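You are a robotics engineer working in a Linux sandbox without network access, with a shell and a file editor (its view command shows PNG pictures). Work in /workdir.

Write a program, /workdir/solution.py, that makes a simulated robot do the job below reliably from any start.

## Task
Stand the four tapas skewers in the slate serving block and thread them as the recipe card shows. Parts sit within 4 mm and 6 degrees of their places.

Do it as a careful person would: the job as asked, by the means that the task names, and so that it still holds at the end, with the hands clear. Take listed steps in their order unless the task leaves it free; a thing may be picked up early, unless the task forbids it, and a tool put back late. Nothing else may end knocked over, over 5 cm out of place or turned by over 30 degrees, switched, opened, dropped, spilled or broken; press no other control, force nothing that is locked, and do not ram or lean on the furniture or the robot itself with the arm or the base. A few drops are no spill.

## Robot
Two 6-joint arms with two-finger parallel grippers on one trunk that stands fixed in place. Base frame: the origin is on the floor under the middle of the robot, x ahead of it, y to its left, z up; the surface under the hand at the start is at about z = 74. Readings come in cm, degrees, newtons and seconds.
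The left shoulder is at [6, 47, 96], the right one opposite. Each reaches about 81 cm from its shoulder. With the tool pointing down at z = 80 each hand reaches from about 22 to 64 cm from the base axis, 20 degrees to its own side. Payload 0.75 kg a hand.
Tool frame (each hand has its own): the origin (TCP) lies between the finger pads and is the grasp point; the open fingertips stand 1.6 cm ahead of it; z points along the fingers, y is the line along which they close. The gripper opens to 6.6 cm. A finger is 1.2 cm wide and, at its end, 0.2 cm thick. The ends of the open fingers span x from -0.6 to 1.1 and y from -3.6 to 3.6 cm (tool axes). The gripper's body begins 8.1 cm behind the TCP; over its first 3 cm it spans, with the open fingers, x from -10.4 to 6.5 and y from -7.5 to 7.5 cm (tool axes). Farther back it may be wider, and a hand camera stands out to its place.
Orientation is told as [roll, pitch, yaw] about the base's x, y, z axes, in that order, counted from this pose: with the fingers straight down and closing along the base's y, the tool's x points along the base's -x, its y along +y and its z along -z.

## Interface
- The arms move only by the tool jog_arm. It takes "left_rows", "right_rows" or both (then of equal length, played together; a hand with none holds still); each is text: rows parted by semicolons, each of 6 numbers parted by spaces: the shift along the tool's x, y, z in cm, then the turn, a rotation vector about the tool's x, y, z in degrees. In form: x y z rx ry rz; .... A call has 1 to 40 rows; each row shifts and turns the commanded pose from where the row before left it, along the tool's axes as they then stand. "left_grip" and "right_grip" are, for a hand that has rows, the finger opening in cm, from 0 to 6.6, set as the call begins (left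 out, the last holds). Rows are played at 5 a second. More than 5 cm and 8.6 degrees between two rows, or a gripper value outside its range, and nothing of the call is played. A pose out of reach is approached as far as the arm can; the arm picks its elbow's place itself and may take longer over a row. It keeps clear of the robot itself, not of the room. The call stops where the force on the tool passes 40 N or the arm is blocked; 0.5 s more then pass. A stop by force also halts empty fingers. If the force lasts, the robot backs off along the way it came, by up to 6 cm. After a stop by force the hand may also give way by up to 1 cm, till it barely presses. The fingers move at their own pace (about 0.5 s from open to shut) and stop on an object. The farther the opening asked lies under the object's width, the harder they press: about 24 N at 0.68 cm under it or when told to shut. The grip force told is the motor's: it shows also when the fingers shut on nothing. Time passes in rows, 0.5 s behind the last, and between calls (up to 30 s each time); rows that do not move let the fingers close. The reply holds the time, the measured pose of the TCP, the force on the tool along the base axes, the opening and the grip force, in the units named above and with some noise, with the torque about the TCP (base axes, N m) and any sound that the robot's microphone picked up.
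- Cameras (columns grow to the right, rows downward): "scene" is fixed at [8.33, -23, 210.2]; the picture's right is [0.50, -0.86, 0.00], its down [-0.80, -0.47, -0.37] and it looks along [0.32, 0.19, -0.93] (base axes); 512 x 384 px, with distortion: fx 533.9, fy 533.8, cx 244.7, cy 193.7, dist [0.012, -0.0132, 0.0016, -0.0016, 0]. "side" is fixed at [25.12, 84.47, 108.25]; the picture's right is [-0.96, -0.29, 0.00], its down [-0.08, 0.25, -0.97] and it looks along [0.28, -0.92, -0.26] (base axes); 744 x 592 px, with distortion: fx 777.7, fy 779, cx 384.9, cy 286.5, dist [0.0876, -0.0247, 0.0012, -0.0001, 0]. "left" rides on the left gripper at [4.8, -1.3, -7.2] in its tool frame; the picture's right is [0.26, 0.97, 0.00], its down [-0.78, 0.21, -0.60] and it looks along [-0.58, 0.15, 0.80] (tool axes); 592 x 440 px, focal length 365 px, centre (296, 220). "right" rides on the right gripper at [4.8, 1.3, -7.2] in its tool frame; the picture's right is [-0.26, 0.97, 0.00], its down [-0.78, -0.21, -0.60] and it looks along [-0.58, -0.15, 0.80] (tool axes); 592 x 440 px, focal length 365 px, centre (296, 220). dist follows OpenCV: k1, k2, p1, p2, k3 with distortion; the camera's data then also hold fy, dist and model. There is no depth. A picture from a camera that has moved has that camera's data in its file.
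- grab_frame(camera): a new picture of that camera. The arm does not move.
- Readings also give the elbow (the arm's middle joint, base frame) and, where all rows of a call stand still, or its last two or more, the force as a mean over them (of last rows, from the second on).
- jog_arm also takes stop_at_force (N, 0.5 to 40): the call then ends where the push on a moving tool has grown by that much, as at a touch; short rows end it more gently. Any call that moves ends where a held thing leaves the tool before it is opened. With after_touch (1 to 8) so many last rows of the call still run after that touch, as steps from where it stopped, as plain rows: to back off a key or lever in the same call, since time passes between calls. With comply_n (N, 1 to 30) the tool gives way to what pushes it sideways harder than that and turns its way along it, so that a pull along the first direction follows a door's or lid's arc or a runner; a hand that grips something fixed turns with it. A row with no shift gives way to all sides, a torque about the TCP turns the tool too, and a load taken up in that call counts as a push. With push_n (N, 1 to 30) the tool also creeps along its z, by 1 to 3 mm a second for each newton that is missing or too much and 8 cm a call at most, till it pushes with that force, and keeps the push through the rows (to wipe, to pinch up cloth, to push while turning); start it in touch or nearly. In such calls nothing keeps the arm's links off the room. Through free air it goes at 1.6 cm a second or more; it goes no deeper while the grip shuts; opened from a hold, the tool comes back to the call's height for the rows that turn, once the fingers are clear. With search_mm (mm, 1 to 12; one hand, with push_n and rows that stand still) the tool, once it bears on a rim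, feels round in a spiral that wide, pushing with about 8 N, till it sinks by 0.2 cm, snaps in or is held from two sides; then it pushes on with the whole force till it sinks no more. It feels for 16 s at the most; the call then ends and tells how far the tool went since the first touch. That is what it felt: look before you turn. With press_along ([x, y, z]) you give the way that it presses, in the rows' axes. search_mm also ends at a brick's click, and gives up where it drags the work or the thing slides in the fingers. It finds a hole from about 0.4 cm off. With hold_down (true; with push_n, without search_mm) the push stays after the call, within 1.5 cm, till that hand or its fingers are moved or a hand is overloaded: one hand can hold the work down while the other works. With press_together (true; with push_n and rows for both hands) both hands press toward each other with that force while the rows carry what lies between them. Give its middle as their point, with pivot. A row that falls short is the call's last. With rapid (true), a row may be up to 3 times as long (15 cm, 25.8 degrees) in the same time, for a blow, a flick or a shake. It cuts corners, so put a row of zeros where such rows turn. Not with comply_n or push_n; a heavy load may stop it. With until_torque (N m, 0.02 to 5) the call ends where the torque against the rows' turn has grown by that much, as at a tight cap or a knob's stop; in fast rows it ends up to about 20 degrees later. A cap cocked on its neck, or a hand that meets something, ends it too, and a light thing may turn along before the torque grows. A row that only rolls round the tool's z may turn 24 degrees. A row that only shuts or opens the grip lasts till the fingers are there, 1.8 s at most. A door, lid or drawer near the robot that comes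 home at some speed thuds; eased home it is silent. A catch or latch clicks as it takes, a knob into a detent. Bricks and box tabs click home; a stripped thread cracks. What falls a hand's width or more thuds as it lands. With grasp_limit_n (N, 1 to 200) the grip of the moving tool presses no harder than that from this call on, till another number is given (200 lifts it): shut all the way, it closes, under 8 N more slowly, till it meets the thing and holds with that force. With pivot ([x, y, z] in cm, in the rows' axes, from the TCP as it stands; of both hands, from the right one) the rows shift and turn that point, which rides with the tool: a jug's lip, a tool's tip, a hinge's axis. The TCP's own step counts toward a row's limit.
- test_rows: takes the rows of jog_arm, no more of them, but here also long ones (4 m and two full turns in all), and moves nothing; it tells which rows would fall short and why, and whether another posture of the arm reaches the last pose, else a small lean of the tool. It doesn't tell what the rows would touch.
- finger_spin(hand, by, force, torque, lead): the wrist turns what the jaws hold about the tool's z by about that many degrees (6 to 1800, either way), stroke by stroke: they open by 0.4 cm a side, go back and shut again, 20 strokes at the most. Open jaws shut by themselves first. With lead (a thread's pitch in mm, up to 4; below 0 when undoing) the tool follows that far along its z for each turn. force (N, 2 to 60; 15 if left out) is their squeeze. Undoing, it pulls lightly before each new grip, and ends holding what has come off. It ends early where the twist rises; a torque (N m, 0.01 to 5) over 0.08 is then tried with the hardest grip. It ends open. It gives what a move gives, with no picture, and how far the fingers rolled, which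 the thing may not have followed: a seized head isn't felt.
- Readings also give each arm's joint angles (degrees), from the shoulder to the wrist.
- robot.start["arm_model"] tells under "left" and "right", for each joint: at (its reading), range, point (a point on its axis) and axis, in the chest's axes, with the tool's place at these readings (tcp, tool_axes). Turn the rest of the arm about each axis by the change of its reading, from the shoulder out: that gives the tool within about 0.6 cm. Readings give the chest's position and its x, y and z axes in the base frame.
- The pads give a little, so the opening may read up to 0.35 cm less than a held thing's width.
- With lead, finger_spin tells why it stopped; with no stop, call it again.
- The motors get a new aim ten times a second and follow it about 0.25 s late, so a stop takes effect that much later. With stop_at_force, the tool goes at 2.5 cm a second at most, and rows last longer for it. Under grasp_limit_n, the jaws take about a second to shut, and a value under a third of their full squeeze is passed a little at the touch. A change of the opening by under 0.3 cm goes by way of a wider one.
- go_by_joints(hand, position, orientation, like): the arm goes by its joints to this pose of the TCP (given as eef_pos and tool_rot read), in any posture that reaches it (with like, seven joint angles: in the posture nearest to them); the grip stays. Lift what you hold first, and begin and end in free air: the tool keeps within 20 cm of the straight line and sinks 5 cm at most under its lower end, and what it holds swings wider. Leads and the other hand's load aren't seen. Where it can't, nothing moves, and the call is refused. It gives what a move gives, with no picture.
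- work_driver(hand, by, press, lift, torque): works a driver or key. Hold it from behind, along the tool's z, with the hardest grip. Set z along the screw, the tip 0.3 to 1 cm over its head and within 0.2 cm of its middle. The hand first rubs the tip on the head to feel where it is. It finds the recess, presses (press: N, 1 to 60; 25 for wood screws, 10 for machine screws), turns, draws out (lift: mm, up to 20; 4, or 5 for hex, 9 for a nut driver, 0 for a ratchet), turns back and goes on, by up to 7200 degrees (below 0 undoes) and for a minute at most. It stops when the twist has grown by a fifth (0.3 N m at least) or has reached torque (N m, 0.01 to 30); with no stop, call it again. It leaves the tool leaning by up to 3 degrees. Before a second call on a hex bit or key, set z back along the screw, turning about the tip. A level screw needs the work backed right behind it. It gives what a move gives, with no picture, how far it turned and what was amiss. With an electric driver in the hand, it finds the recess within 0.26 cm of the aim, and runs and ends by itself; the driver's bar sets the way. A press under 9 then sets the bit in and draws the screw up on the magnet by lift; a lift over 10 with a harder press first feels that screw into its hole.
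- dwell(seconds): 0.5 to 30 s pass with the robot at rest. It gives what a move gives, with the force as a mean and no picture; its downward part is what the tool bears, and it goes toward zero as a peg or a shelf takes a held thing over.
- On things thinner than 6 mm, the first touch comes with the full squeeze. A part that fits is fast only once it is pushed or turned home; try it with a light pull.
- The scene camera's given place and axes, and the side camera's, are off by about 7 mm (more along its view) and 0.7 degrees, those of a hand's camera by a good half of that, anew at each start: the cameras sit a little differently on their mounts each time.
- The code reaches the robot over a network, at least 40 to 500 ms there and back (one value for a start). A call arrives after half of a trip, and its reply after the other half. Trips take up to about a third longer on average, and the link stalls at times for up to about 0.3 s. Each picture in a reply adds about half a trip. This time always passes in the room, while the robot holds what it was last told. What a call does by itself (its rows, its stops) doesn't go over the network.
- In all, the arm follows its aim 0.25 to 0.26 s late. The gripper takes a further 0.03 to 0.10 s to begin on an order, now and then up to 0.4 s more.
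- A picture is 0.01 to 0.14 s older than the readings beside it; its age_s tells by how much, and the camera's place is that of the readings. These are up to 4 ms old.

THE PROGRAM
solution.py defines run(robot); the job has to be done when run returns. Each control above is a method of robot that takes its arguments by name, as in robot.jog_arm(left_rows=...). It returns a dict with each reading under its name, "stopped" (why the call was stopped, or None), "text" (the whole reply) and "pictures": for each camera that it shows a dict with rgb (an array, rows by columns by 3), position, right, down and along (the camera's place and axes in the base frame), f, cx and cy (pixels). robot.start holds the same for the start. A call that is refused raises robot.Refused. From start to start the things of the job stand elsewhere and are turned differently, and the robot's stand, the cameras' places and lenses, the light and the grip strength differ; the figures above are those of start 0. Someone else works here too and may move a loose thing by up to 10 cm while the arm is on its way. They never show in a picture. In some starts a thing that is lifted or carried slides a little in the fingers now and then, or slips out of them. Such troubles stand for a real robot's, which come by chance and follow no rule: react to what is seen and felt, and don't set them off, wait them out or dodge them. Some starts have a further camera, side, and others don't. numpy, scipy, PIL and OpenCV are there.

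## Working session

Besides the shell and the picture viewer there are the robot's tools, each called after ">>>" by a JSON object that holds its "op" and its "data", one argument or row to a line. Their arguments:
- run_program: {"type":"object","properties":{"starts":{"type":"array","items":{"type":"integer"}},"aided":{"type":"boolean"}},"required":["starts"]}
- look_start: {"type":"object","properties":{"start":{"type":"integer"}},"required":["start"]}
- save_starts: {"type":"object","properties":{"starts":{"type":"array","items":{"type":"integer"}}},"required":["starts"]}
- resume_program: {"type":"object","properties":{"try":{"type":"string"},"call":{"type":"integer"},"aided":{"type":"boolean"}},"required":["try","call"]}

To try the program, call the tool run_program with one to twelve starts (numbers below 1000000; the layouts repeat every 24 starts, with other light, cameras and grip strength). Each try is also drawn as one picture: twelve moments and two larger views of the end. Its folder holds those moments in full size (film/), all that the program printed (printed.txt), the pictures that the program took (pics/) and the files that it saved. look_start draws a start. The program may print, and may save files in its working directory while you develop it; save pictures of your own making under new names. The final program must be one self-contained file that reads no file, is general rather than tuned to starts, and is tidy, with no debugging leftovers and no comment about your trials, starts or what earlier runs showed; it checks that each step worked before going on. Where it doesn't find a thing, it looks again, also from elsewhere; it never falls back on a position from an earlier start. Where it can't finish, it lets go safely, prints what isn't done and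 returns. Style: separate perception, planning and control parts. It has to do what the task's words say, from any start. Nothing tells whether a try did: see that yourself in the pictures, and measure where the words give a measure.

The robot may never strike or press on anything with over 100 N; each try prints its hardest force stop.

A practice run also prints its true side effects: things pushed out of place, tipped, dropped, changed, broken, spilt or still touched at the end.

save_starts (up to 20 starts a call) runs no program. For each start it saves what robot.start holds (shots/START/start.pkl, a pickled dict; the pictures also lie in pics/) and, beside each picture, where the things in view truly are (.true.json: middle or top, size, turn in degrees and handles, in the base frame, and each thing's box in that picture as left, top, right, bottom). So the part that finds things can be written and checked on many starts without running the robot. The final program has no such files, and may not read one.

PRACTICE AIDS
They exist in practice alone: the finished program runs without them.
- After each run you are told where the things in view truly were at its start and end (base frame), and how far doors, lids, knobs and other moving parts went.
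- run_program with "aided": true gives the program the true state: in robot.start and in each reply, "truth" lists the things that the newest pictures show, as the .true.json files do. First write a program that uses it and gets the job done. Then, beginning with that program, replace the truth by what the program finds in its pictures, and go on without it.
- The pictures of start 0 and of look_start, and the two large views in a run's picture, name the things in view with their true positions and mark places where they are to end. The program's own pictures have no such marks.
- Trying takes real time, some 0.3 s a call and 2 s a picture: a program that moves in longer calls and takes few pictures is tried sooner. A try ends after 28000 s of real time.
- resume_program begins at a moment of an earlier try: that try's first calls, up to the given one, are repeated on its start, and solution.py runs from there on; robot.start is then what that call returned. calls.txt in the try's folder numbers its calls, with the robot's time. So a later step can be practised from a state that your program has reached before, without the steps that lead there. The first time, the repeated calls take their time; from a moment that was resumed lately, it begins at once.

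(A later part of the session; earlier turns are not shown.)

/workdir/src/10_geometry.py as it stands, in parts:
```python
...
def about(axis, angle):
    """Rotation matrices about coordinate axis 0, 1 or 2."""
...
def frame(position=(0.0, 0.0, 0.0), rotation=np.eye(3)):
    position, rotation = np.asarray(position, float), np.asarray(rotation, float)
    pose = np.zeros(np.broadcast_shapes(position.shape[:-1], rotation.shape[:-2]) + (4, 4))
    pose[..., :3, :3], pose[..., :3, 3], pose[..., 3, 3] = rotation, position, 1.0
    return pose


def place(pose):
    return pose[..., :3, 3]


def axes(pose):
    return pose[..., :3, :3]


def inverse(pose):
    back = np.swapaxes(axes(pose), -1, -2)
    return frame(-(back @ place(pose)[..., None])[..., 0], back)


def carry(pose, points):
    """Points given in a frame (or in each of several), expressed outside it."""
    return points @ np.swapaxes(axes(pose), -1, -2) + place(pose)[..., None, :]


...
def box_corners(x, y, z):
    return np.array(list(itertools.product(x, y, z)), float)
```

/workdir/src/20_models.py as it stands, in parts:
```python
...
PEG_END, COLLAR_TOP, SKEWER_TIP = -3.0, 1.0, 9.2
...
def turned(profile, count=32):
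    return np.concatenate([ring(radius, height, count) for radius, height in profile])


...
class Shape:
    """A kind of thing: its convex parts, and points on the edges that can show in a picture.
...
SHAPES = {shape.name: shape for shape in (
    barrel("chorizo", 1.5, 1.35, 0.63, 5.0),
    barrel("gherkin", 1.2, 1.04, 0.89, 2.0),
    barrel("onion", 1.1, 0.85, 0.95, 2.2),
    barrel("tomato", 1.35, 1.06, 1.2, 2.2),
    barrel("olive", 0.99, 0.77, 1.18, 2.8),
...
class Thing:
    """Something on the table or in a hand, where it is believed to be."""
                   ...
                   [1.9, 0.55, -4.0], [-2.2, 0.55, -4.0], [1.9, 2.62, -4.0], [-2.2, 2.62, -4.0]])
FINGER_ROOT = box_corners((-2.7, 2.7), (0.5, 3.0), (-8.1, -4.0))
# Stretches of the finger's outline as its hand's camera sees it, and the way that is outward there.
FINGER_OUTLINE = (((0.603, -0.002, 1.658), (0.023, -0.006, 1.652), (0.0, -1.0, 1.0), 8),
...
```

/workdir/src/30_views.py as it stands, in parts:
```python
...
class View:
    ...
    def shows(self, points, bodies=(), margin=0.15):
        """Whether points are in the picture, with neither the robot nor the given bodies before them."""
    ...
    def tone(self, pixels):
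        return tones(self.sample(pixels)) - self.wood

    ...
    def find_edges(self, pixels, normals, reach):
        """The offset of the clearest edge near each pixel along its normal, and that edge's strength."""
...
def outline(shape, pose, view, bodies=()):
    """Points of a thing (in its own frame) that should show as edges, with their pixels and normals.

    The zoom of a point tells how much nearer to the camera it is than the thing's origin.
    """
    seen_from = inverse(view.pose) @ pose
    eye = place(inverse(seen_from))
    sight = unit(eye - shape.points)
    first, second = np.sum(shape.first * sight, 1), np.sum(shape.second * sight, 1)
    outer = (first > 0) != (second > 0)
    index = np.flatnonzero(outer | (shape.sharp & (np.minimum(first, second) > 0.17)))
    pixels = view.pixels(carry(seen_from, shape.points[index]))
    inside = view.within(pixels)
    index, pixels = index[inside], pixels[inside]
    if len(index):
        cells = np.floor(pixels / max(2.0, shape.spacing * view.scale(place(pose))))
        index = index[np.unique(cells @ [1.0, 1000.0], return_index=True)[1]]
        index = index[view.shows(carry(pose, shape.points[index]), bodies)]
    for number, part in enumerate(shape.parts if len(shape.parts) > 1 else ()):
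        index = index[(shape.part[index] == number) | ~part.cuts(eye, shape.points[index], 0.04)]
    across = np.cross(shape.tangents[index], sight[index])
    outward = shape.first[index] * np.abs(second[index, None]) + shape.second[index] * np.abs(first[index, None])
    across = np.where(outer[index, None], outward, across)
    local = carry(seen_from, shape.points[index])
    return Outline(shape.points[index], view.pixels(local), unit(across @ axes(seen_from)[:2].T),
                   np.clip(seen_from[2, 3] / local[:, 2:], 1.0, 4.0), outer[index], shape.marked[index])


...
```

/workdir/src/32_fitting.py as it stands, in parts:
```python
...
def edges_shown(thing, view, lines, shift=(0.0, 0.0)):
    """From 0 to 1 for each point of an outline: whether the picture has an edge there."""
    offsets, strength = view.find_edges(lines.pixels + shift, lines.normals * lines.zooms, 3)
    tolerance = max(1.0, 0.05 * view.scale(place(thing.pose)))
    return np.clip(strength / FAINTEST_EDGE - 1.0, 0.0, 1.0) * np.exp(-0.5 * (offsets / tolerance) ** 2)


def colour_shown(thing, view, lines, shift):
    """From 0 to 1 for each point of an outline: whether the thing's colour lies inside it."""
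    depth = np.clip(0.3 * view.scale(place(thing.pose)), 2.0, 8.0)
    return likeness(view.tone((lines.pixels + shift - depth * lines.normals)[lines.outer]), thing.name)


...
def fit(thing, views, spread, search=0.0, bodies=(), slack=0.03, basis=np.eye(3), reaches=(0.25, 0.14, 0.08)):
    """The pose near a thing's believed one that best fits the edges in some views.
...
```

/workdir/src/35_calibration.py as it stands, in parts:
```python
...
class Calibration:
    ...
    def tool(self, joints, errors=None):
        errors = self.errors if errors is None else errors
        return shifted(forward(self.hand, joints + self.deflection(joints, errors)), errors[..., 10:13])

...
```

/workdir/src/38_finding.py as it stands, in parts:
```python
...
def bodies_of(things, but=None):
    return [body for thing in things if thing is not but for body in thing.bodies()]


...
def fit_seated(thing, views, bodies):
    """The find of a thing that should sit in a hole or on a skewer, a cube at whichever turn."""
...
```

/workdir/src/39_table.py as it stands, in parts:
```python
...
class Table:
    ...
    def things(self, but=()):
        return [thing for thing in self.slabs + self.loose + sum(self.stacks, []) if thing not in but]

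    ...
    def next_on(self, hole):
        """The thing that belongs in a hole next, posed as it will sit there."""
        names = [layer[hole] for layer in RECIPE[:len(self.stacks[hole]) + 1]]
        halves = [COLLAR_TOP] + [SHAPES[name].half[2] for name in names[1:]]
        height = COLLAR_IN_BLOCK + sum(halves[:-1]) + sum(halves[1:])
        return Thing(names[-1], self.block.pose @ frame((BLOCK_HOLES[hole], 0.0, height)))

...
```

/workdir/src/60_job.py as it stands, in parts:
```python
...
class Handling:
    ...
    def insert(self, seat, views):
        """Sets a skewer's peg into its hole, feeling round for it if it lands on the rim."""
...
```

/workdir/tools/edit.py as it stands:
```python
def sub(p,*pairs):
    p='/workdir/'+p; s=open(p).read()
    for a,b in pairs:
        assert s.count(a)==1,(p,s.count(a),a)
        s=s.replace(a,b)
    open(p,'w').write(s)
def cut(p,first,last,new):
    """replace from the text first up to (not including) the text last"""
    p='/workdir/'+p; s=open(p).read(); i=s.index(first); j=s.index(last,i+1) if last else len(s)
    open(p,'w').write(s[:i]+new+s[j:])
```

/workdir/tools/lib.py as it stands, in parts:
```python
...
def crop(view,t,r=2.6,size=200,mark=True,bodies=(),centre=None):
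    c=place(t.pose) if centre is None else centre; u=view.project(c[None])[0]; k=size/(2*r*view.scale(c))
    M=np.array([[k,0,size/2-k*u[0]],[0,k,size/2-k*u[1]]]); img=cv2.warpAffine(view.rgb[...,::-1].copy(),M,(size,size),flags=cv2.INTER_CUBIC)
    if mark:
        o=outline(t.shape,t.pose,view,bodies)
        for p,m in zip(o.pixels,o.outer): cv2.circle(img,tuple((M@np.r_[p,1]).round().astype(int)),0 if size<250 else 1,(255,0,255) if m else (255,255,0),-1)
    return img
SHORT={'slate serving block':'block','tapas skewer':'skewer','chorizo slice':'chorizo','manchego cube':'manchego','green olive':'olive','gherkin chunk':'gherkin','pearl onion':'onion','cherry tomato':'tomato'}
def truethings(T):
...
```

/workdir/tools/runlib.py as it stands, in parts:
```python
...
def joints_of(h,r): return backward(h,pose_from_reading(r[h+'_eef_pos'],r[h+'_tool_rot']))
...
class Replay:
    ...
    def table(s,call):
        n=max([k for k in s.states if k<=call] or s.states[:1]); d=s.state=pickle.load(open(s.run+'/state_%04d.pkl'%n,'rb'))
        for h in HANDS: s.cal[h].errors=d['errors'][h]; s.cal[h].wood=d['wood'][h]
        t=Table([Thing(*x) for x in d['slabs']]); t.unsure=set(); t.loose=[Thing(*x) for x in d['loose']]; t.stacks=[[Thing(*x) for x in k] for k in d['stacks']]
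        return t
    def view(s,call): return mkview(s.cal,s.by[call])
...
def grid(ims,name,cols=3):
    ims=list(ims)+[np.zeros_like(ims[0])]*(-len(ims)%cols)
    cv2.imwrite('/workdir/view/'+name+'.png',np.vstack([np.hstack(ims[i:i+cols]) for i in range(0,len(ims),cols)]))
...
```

View /workdir/view/a.png

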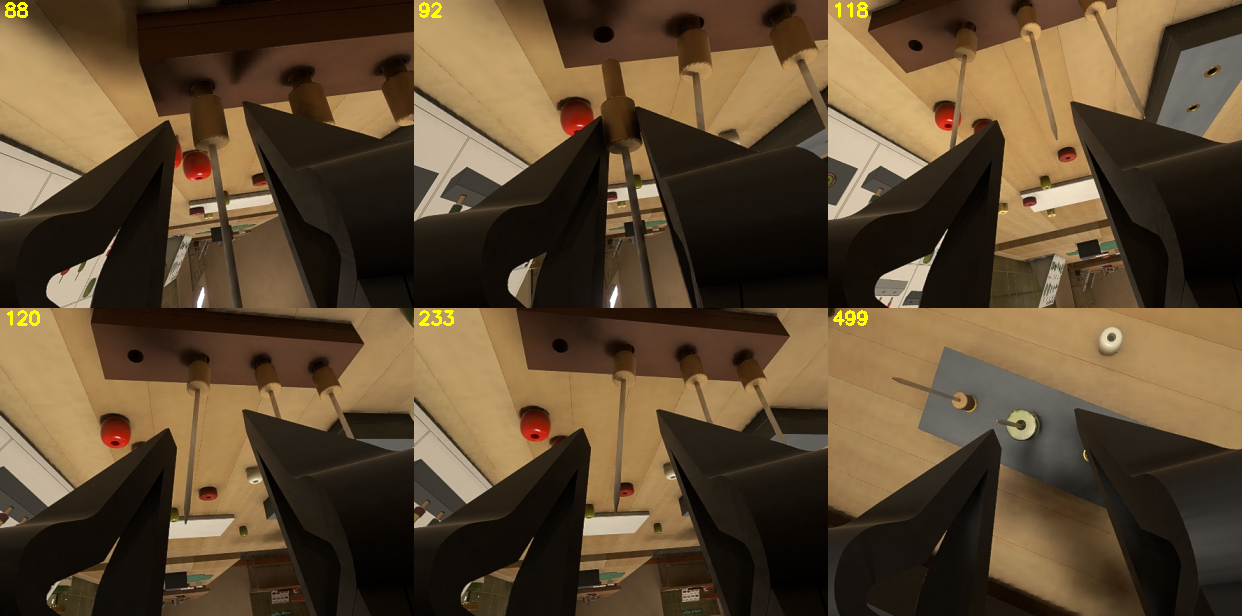

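```bash
cd /workdir; cat > /tmp/a.py <<'E'
from runlib import *
R=Replay('013_start3')
for k in range(85,93):
    n,kw,r=R.C[k]
    if n=='jog_arm': T=R.cal['right'].tool(joints_of('right',r)); print(k,place(T),T[:3,1],r['right_grip_width'],r['right_force'],np.degrees(joints_of('right',r)))
print([l for l in open(R.run+'/notes.txt') if l.split()[0] in ('84','86','88','92')])
print([x['centre'] for x in R.by[92]['truth'] if x['name']=='tapas skewer'])
t=R.table(466); v=R.view(499); g=t.next_on(1); f=fit_seated(g,[v],bodies_of(t.things())); o=outline(g.shape,f.thing.pose,v,bodies_of(t.things())); print(f.merit,edges_shown(f.thing,v,o).mean(),colour_shown(f.thing,v,o,(0,0)).mean())
print(v.tone((o.pixels-4*o.normals)[o.outer])[::6])
grid([crop(v,f.thing,2.5,300),crop(v,f.thing,2.5,300,False)],'a',2)
E
./py /tmp/a.py
```

```text
85 [ 57.29 -17.19  81.54] [-0.98 -0.17  0.  ] 3.0 [-6.0, -2.3, 0.8] [ 20.09  55.87 -36.48  36.31  66.14 -96.17]
87 [ 56.95 -15.63  79.28] [-0.99 -0.17  0.  ] 3.0 [-5.7, -2.5, 1.7] [ 21.69  58.59 -37.34  36.83  63.65 -96.06]
89 [ 56.99 -15.46  79.06] [-0.98 -0.17  0.  ] 3.0 [-5.4, -2.9, 0.3] [ 21.84  59.18 -38.09  36.77  63.79 -95.83]
90 [ 57.12 -15.26  79.11] [-0.99 -0.17 -0.01] 1.29 [-2.0, -1.3, 1.1] [ 21.87  59.11 -37.83  37.46  63.04 -96.26]
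91 [ 57.11 -15.48  82.22] [-0.98 -0.17 -0.01] 1.29 [0.6, 0.1, -2.1] [ 21.88  55.89 -37.99  35.74  65.75 -94.  ]
['84  follow 0.90 skewer [ 56.84 -14.97  77.69] t1 h0 d [-0.04  0.17 -0.21] 2\n', '86  track skewer [ 56.84 -14.96  77.72] t1 h0\n', '88  track skewer [ 56.83 -14.93  77.72] t1 h0\n', '92  held 0.80 [ 0.32 -0.05  1.43] moved 0.35 1.4 axis [-0.56  0.02 -0.83] w 1.29\n']
[[45.3, -14.0, 80.9], [49.5, -14.2, 80.9], [54.4, -14.3, 80.9], [57.6, -14.8, 84.0]]
0.4994408111536548 0.7468061141236616 0.14185882
[[ 0.28 -0.19 -0.04]
 [ 0.3  -0.21 -0.08]
 [ 0.29 -0.19 -0.02]
 [ 0.28 -0.19 -0.01]
 [-0.14 -0.22 -0.11]
 [ 0.27 -0.2  -0.07]
 [ 0.28 -0.19 -0.1 ]
 [ 0.26 -0.18 -0.14]
 [ 0.19 -0.18 -0.19]
 [ 0.28 -0.19 -0.23]]
```

```bash
cd /workdir; python3 - <<'E'
import sys; sys.path.insert(0,'tools')
from edit import sub
sub('src/20_models.py',('''FINGER_ROOT = box_corners((-2.7, 2.7), (0.5, 3.0), (-8.1, -4.0))
''','''FINGER_ROOT = np.concatenate([box_corners((-2.45, 2.45), (0.8, 2.6), (-8.1, -4.25)),
                              box_corners((-2.1, 2.1), (3.0,), (-8.1, -4.4))])
'''))
sub('src/30_views.py',("index = index[view.shows(carry(pose, shape.points[index]), bodies)]","index = index[view.shows(carry(pose, shape.points[index]), bodies, 0.07)]"))
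E
cat > /tmp/a.py <<'E'
from runlib import *
R=Replay('013_start20'); ims=[]
for k in (121,155,188):
    v=R.view(k); ims.append(cv2.resize(((v.rgb[60:330,280-60:280+90,::-1]/255.)**.6*255).astype(np.uint8),None,fx=3,fy=3,interpolation=cv2.INTER_CUBIC))
t=R.table(785); v=R.view(803); ims.append(cv2.resize(((v.rgb[0:270,200:350,::-1]/255.)**.6*255).astype(np.uint8),None,fx=3,fy=3,interpolation=cv2.INTER_CUBIC))
grid(ims,'a',4)
E
./py /tmp/a.py
```

```text
(no output)
```

View /workdir/view/a.png

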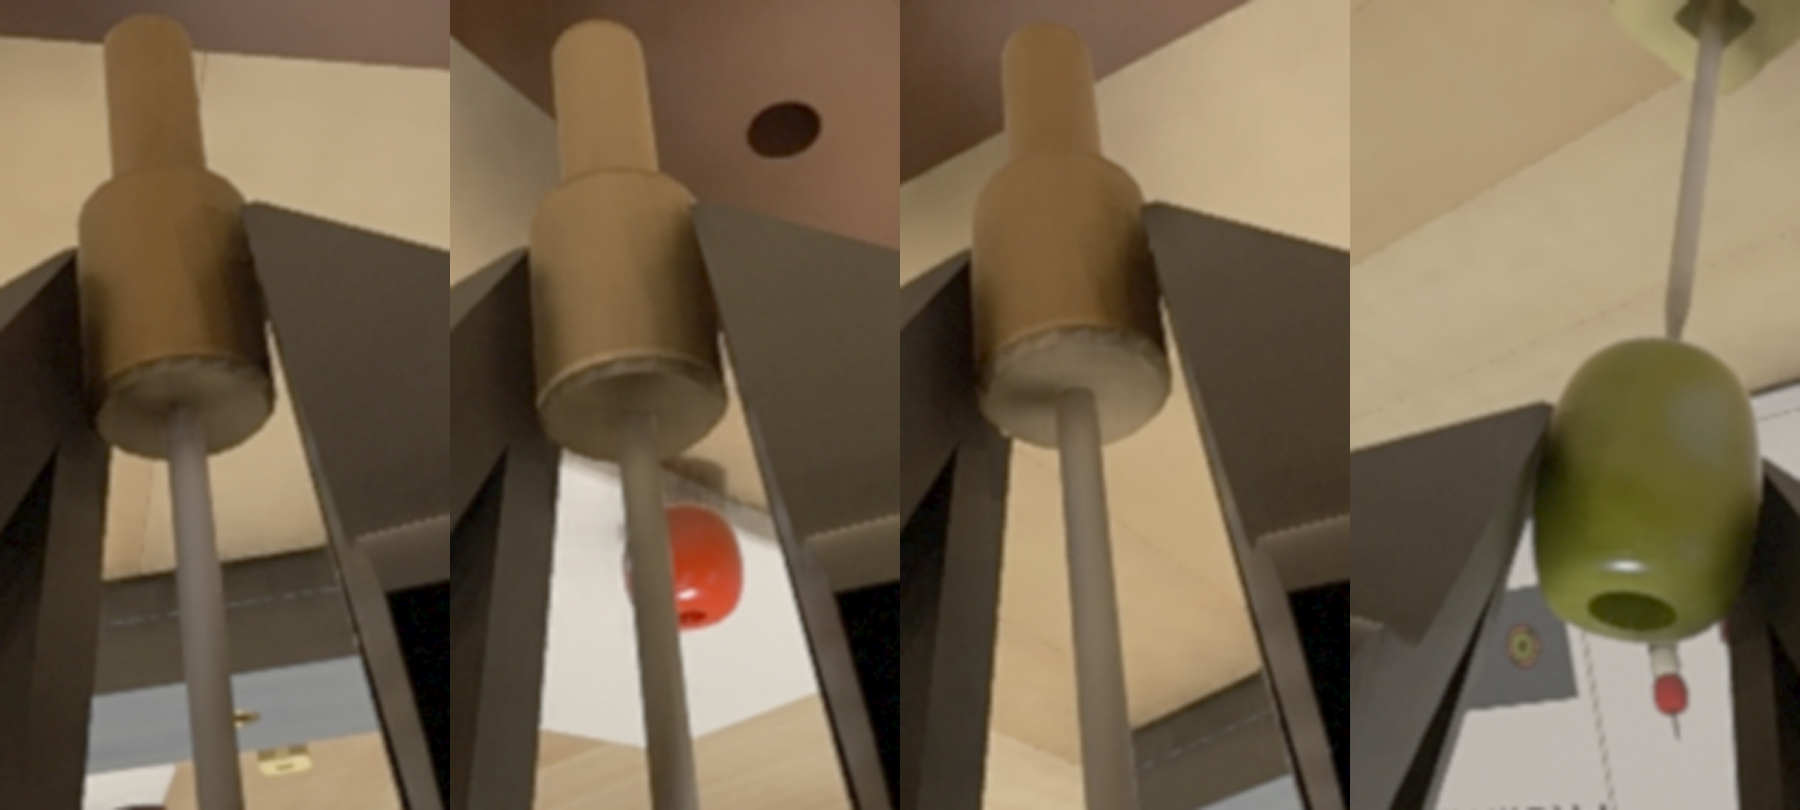

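```bash
cd /workdir; cat > /tmp/a.py <<'E'
from runlib import *
from scipy.optimize import minimize
data=[]
for run,calls in (('013_start20',(121,127,155,161,188,194)),('013_start3',(92,98)),('013_start7',(122,128))):
    R=Replay(run)
    for k in calls:
        v=R.view(k); a={'013_start20':25,'013_start3':35,'013_start7':25}[run]
        if run=='013_start20' and k>180: a=20
        data.append([v,v.tool@frame([0.3,0,1.3],about(1,np.radians(180+a)))])
def shape(p):
    pr,pe,ch,sr,c1,c2=p
    return Shape("skewer",[turned([(0.7-c1,-ch),(0.7,-ch+c1),(0.7,ch-c1),(0.7-c1,ch)]),turned([(sr,ch),(sr,SKEWER_TIP-.7),(0.02,SKEWER_TIP)],16),turned([(pr-c2,pe),(pr,pe+c2*1.5),(pr,-ch)],32)],creased=True)
spread=np.array([*np.radians([3.0,5.0,3.0]),0.25,0.06,0.25])
def score(p,refit=True,show=False):
    SHAPES['skewer']=shape(p); s=[]
    for d in data:
        v,pose=d; f=fit(Thing('skewer',pose),[v],spread,0.0,slack=0.0,basis=axes(v.tool),reaches=(0.14,0.08)); t=Thing('skewer',f.pose)
        o=outline(t.shape,t.pose,v); off,st=v.find_edges(o.pixels,o.normals,4); ok=(st>0.1)&o.outer; s.append(np.mean(np.log(1+(off[ok]/.7)**2)))
        if show: d[1]=f.pose; l=inverse(v.tool)@f.pose; print('%.2f'%f.edges,place(l),l[:3,2])
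    return np.mean(s)
p=np.array([.4,-3.0,1.0,.15,.05,.1]); SHAPES['skewer']=shape(p)
for d in data: d[1]=fit(Thing('skewer',d[1]),[d[0]],spread,0.3,slack=0.,basis=axes(d[0].tool)).pose
for it in range(2):
    for i,st in enumerate([.015,.05,.03,.008,.02,.04]):
        c=[(score(p+k*st*np.eye(6)[i]),k) for k in (-2,-1,0,1,2)]; p=p+min(c)[1]*st*np.eye(6)[i]
    print(p.round(3).tolist(),score(p,show=it==1))
grid([crop(d[0],Thing('skewer',d[1]),2.8,450) for d in data[::3]],'a',4)
E
./py /tmp/a.py
```

```text
[0.415, -3.1, 0.97, 0.15, 0.05, 0.1] 0.21742526416263258
0.93 [ 0.19 -0.05  1.41] [-0.44 -0.01 -0.9 ]
0.92 [ 0.2  -0.05  1.4 ] [-0.43 -0.01 -0.9 ]
0.96 [ 0.16 -0.05  1.41] [-0.43 -0.   -0.9 ]
0.96 [ 0.18 -0.05  1.39] [-0.42  0.   -0.91]
0.92 [ 0.37 -0.05  1.3 ] [-0.35  0.01 -0.94]
0.95 [ 0.36 -0.05  1.33] [-0.36  0.   -0.93]
0.96 [ 0.25 -0.05  1.52] [-0.56  0.01 -0.83]
0.95 [ 0.25 -0.06  1.53] [-0.57  0.01 -0.82]
0.94 [ 0.3  -0.05  1.42] [-0.42 -0.01 -0.91]
0.97 [ 0.28 -0.06  1.47] [-0.43 -0.01 -0.9 ]
[0.415, -3.1, 0.97, 0.15, 0.05, 0.1] 0.21742526416263258
```

View /workdir/view/a.png

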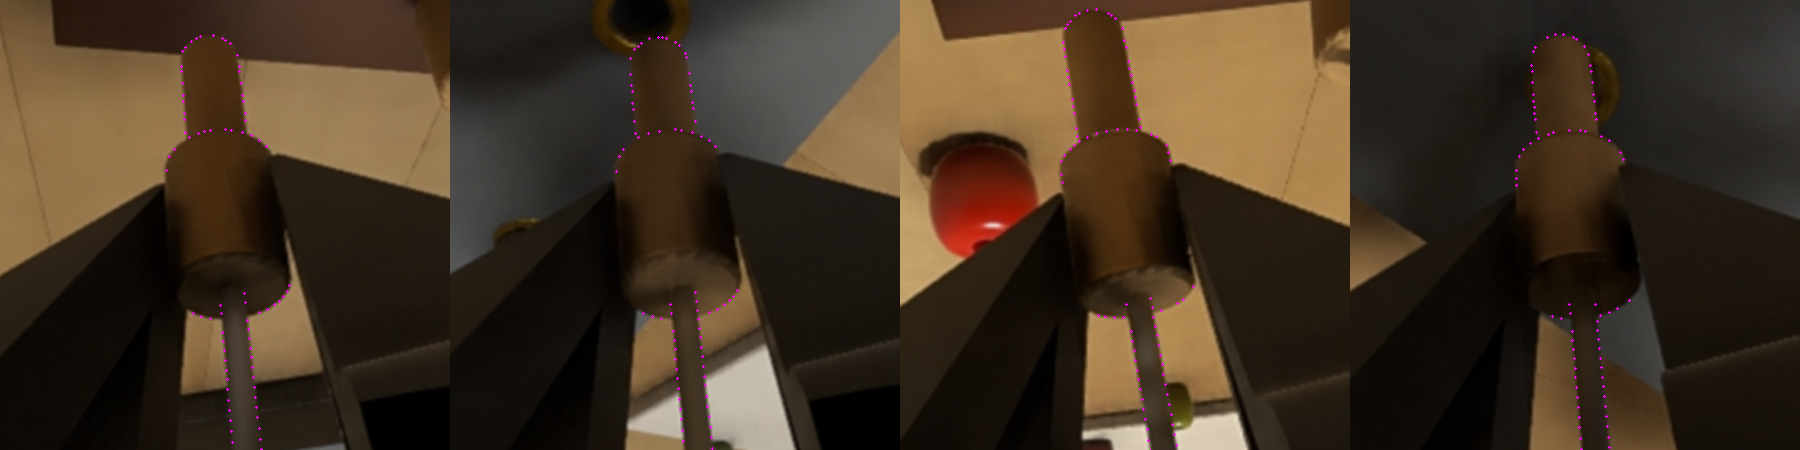

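```bash
cd /workdir && ls -la . src dev tools && wc -l src/*.py
```

```text
.:
total 164
drwxr-xr-x 10 agent agent   4096 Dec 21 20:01 .
drwxr-xr-x 22 root  root    4096 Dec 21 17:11 ..
drwxr-xr-x  2 agent agent   4096 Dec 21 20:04 dev
drwxr-xr-x  2 agent agent   4096 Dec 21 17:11 pics
-rwxr-xr-x  1 agent agent     93 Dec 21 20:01 py
drwxr-xr-x 33 agent agent   4096 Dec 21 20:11 runs
drwxr-xr-x 28 agent agent   4096 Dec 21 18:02 shots
-rw-r--r--  1 agent agent 117063 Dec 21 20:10 solution.py
drwxr-xr-x  2 agent agent   4096 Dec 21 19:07 src
drwxr-xr-x  3 agent agent   4096 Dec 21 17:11 start0
drwxr-xr-x  2 agent agent   4096 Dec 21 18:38 tools
drwxr-xr-x  2 agent agent   4096 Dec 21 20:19 view

dev:
total 44
drwxr-xr-x  2 agent agent 4096 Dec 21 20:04 .
drwxr-xr-x 10 agent agent 4096 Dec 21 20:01 ..
-rw-r--r--  1 agent agent 1630 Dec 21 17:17 base0.py
-rw-r--r--  1 agent agent 2340 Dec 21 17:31 base1.py
-rw-r--r--  1 agent agent 8006 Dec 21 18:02 exp1.py
-rw-r--r--  1 agent agent 1888 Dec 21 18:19 exp2.py
-rw-r--r--  1 agent agent 2498 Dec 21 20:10 exp3.py
-rw-r--r--  1 agent agent 1536 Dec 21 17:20 kin.py
-rw-r--r--  1 agent agent 1660 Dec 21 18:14 record.py
-rw-r--r--  1 agent agent 3528 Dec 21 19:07 trace.py

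src:
total 148
drwxr-xr-x  2 agent agent  4096 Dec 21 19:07 .
drwxr-xr-x 10 agent agent  4096 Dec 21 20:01 ..
-rw-r--r--  1 agent agent  7643 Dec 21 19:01 10_geometry.py
-rw-r--r--  1 agent agent  8309 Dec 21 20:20 20_models.py
-rw-r--r--  1 agent agent 10150 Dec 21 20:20 30_views.py
-rw-r--r--  1 agent agent  5188 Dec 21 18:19 32_fitting.py
-rw-r--r--  1 agent agent  7436 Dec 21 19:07 35_calibration.py
-rw-r--r--  1 agent agent  2017 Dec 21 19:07 36_close.py
-rw-r--r--  1 agent agent 12492 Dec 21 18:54 38_finding.py
-rw-r--r--  1 agent agent  6222 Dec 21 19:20 39_table.py
-rw-r--r--  1 agent agent  6561 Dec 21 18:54 40_room.py
-rw-r--r--  1 agent agent  5292 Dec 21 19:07 42_looks.py
-rw-r--r--  1 agent agent  7473 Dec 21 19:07 45_grasps.py
-rw-r--r--  1 agent agent  8511 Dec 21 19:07 47_plan.py
-rw-r--r--  1 agent agent  6309 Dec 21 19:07 50_arm.py
-rw-r--r--  1 agent agent 19407 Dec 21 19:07 60_job.py

tools:
total 112
drwxr-xr-x  2 agent agent 4096 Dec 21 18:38 .
drwxr-xr-x 10 agent agent 4096 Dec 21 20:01 ..
-rw-r--r--  1 agent agent 4160 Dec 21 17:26 blockfit.py
-rw-r--r--  1 agent agent  147 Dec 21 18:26 both.sh
-rw-r--r--  1 agent agent  286 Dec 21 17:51 build.py
-rw-r--r--  1 agent agent  547 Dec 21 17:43 bulge.py
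-rw-r--r--  1 agent agent 1199 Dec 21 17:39 calrun.py
-rw-r--r--  1 agent agent 1550 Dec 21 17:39 carve.py
-rw-r--r--  1 agent agent 2121 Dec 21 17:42 colors.py
-rw-r--r--  1 agent agent  412 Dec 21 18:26 edit.py
-rw-r--r--  1 agent agent 1986 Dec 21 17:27 errmodel.py
-rw-r--r--  1 agent agent 5156 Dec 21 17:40 fingerfit.py
-rw-r--r--  1 agent agent 2196 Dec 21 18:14 lib.py
-rw-r--r--  1 agent agent  809 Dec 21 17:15 mont.py
-rw-r--r--  1 agent agent  625 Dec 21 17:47 rectify.py
-rw-r--r--  1 agent agent 4830 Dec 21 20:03 runlib.py
-rw-r--r--  1 agent agent 3238 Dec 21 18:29 shapefit.py
-rw-r--r--  1 agent agent  567 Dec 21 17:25 sysid.py
-rw-r--r--  1 agent agent  931 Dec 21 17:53 t_cal.py
-rw-r--r--  1 agent agent 1162 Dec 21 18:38 t_find.py
-rw-r--r--  1 agent agent  700 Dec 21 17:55 t_fit.py
-rw-r--r--  1 agent agent 1328 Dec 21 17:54 t_lag.py
-rw-r--r--  1 agent agent 2493 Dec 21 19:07 t_plan.py
-rw-r--r--  1 agent agent  703 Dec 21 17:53 t_scene.py
-rw-r--r--  1 agent agent  997 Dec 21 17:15 truth.py
   212 src/10_geometry.py
   161 src/20_models.py
   191 src/30_views.py
    95 src/32_fitting.py
   141 src/35_calibration.py
    47 src/36_close.py
   243 src/38_finding.py
   122 src/39_table.py
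   117 src/40_room.py
    94 src/42_looks.py
   143 src/45_grasps.py
   153 src/47_plan.py
   133 src/50_arm.py
   405 src/60_job.py
  2257 total
```

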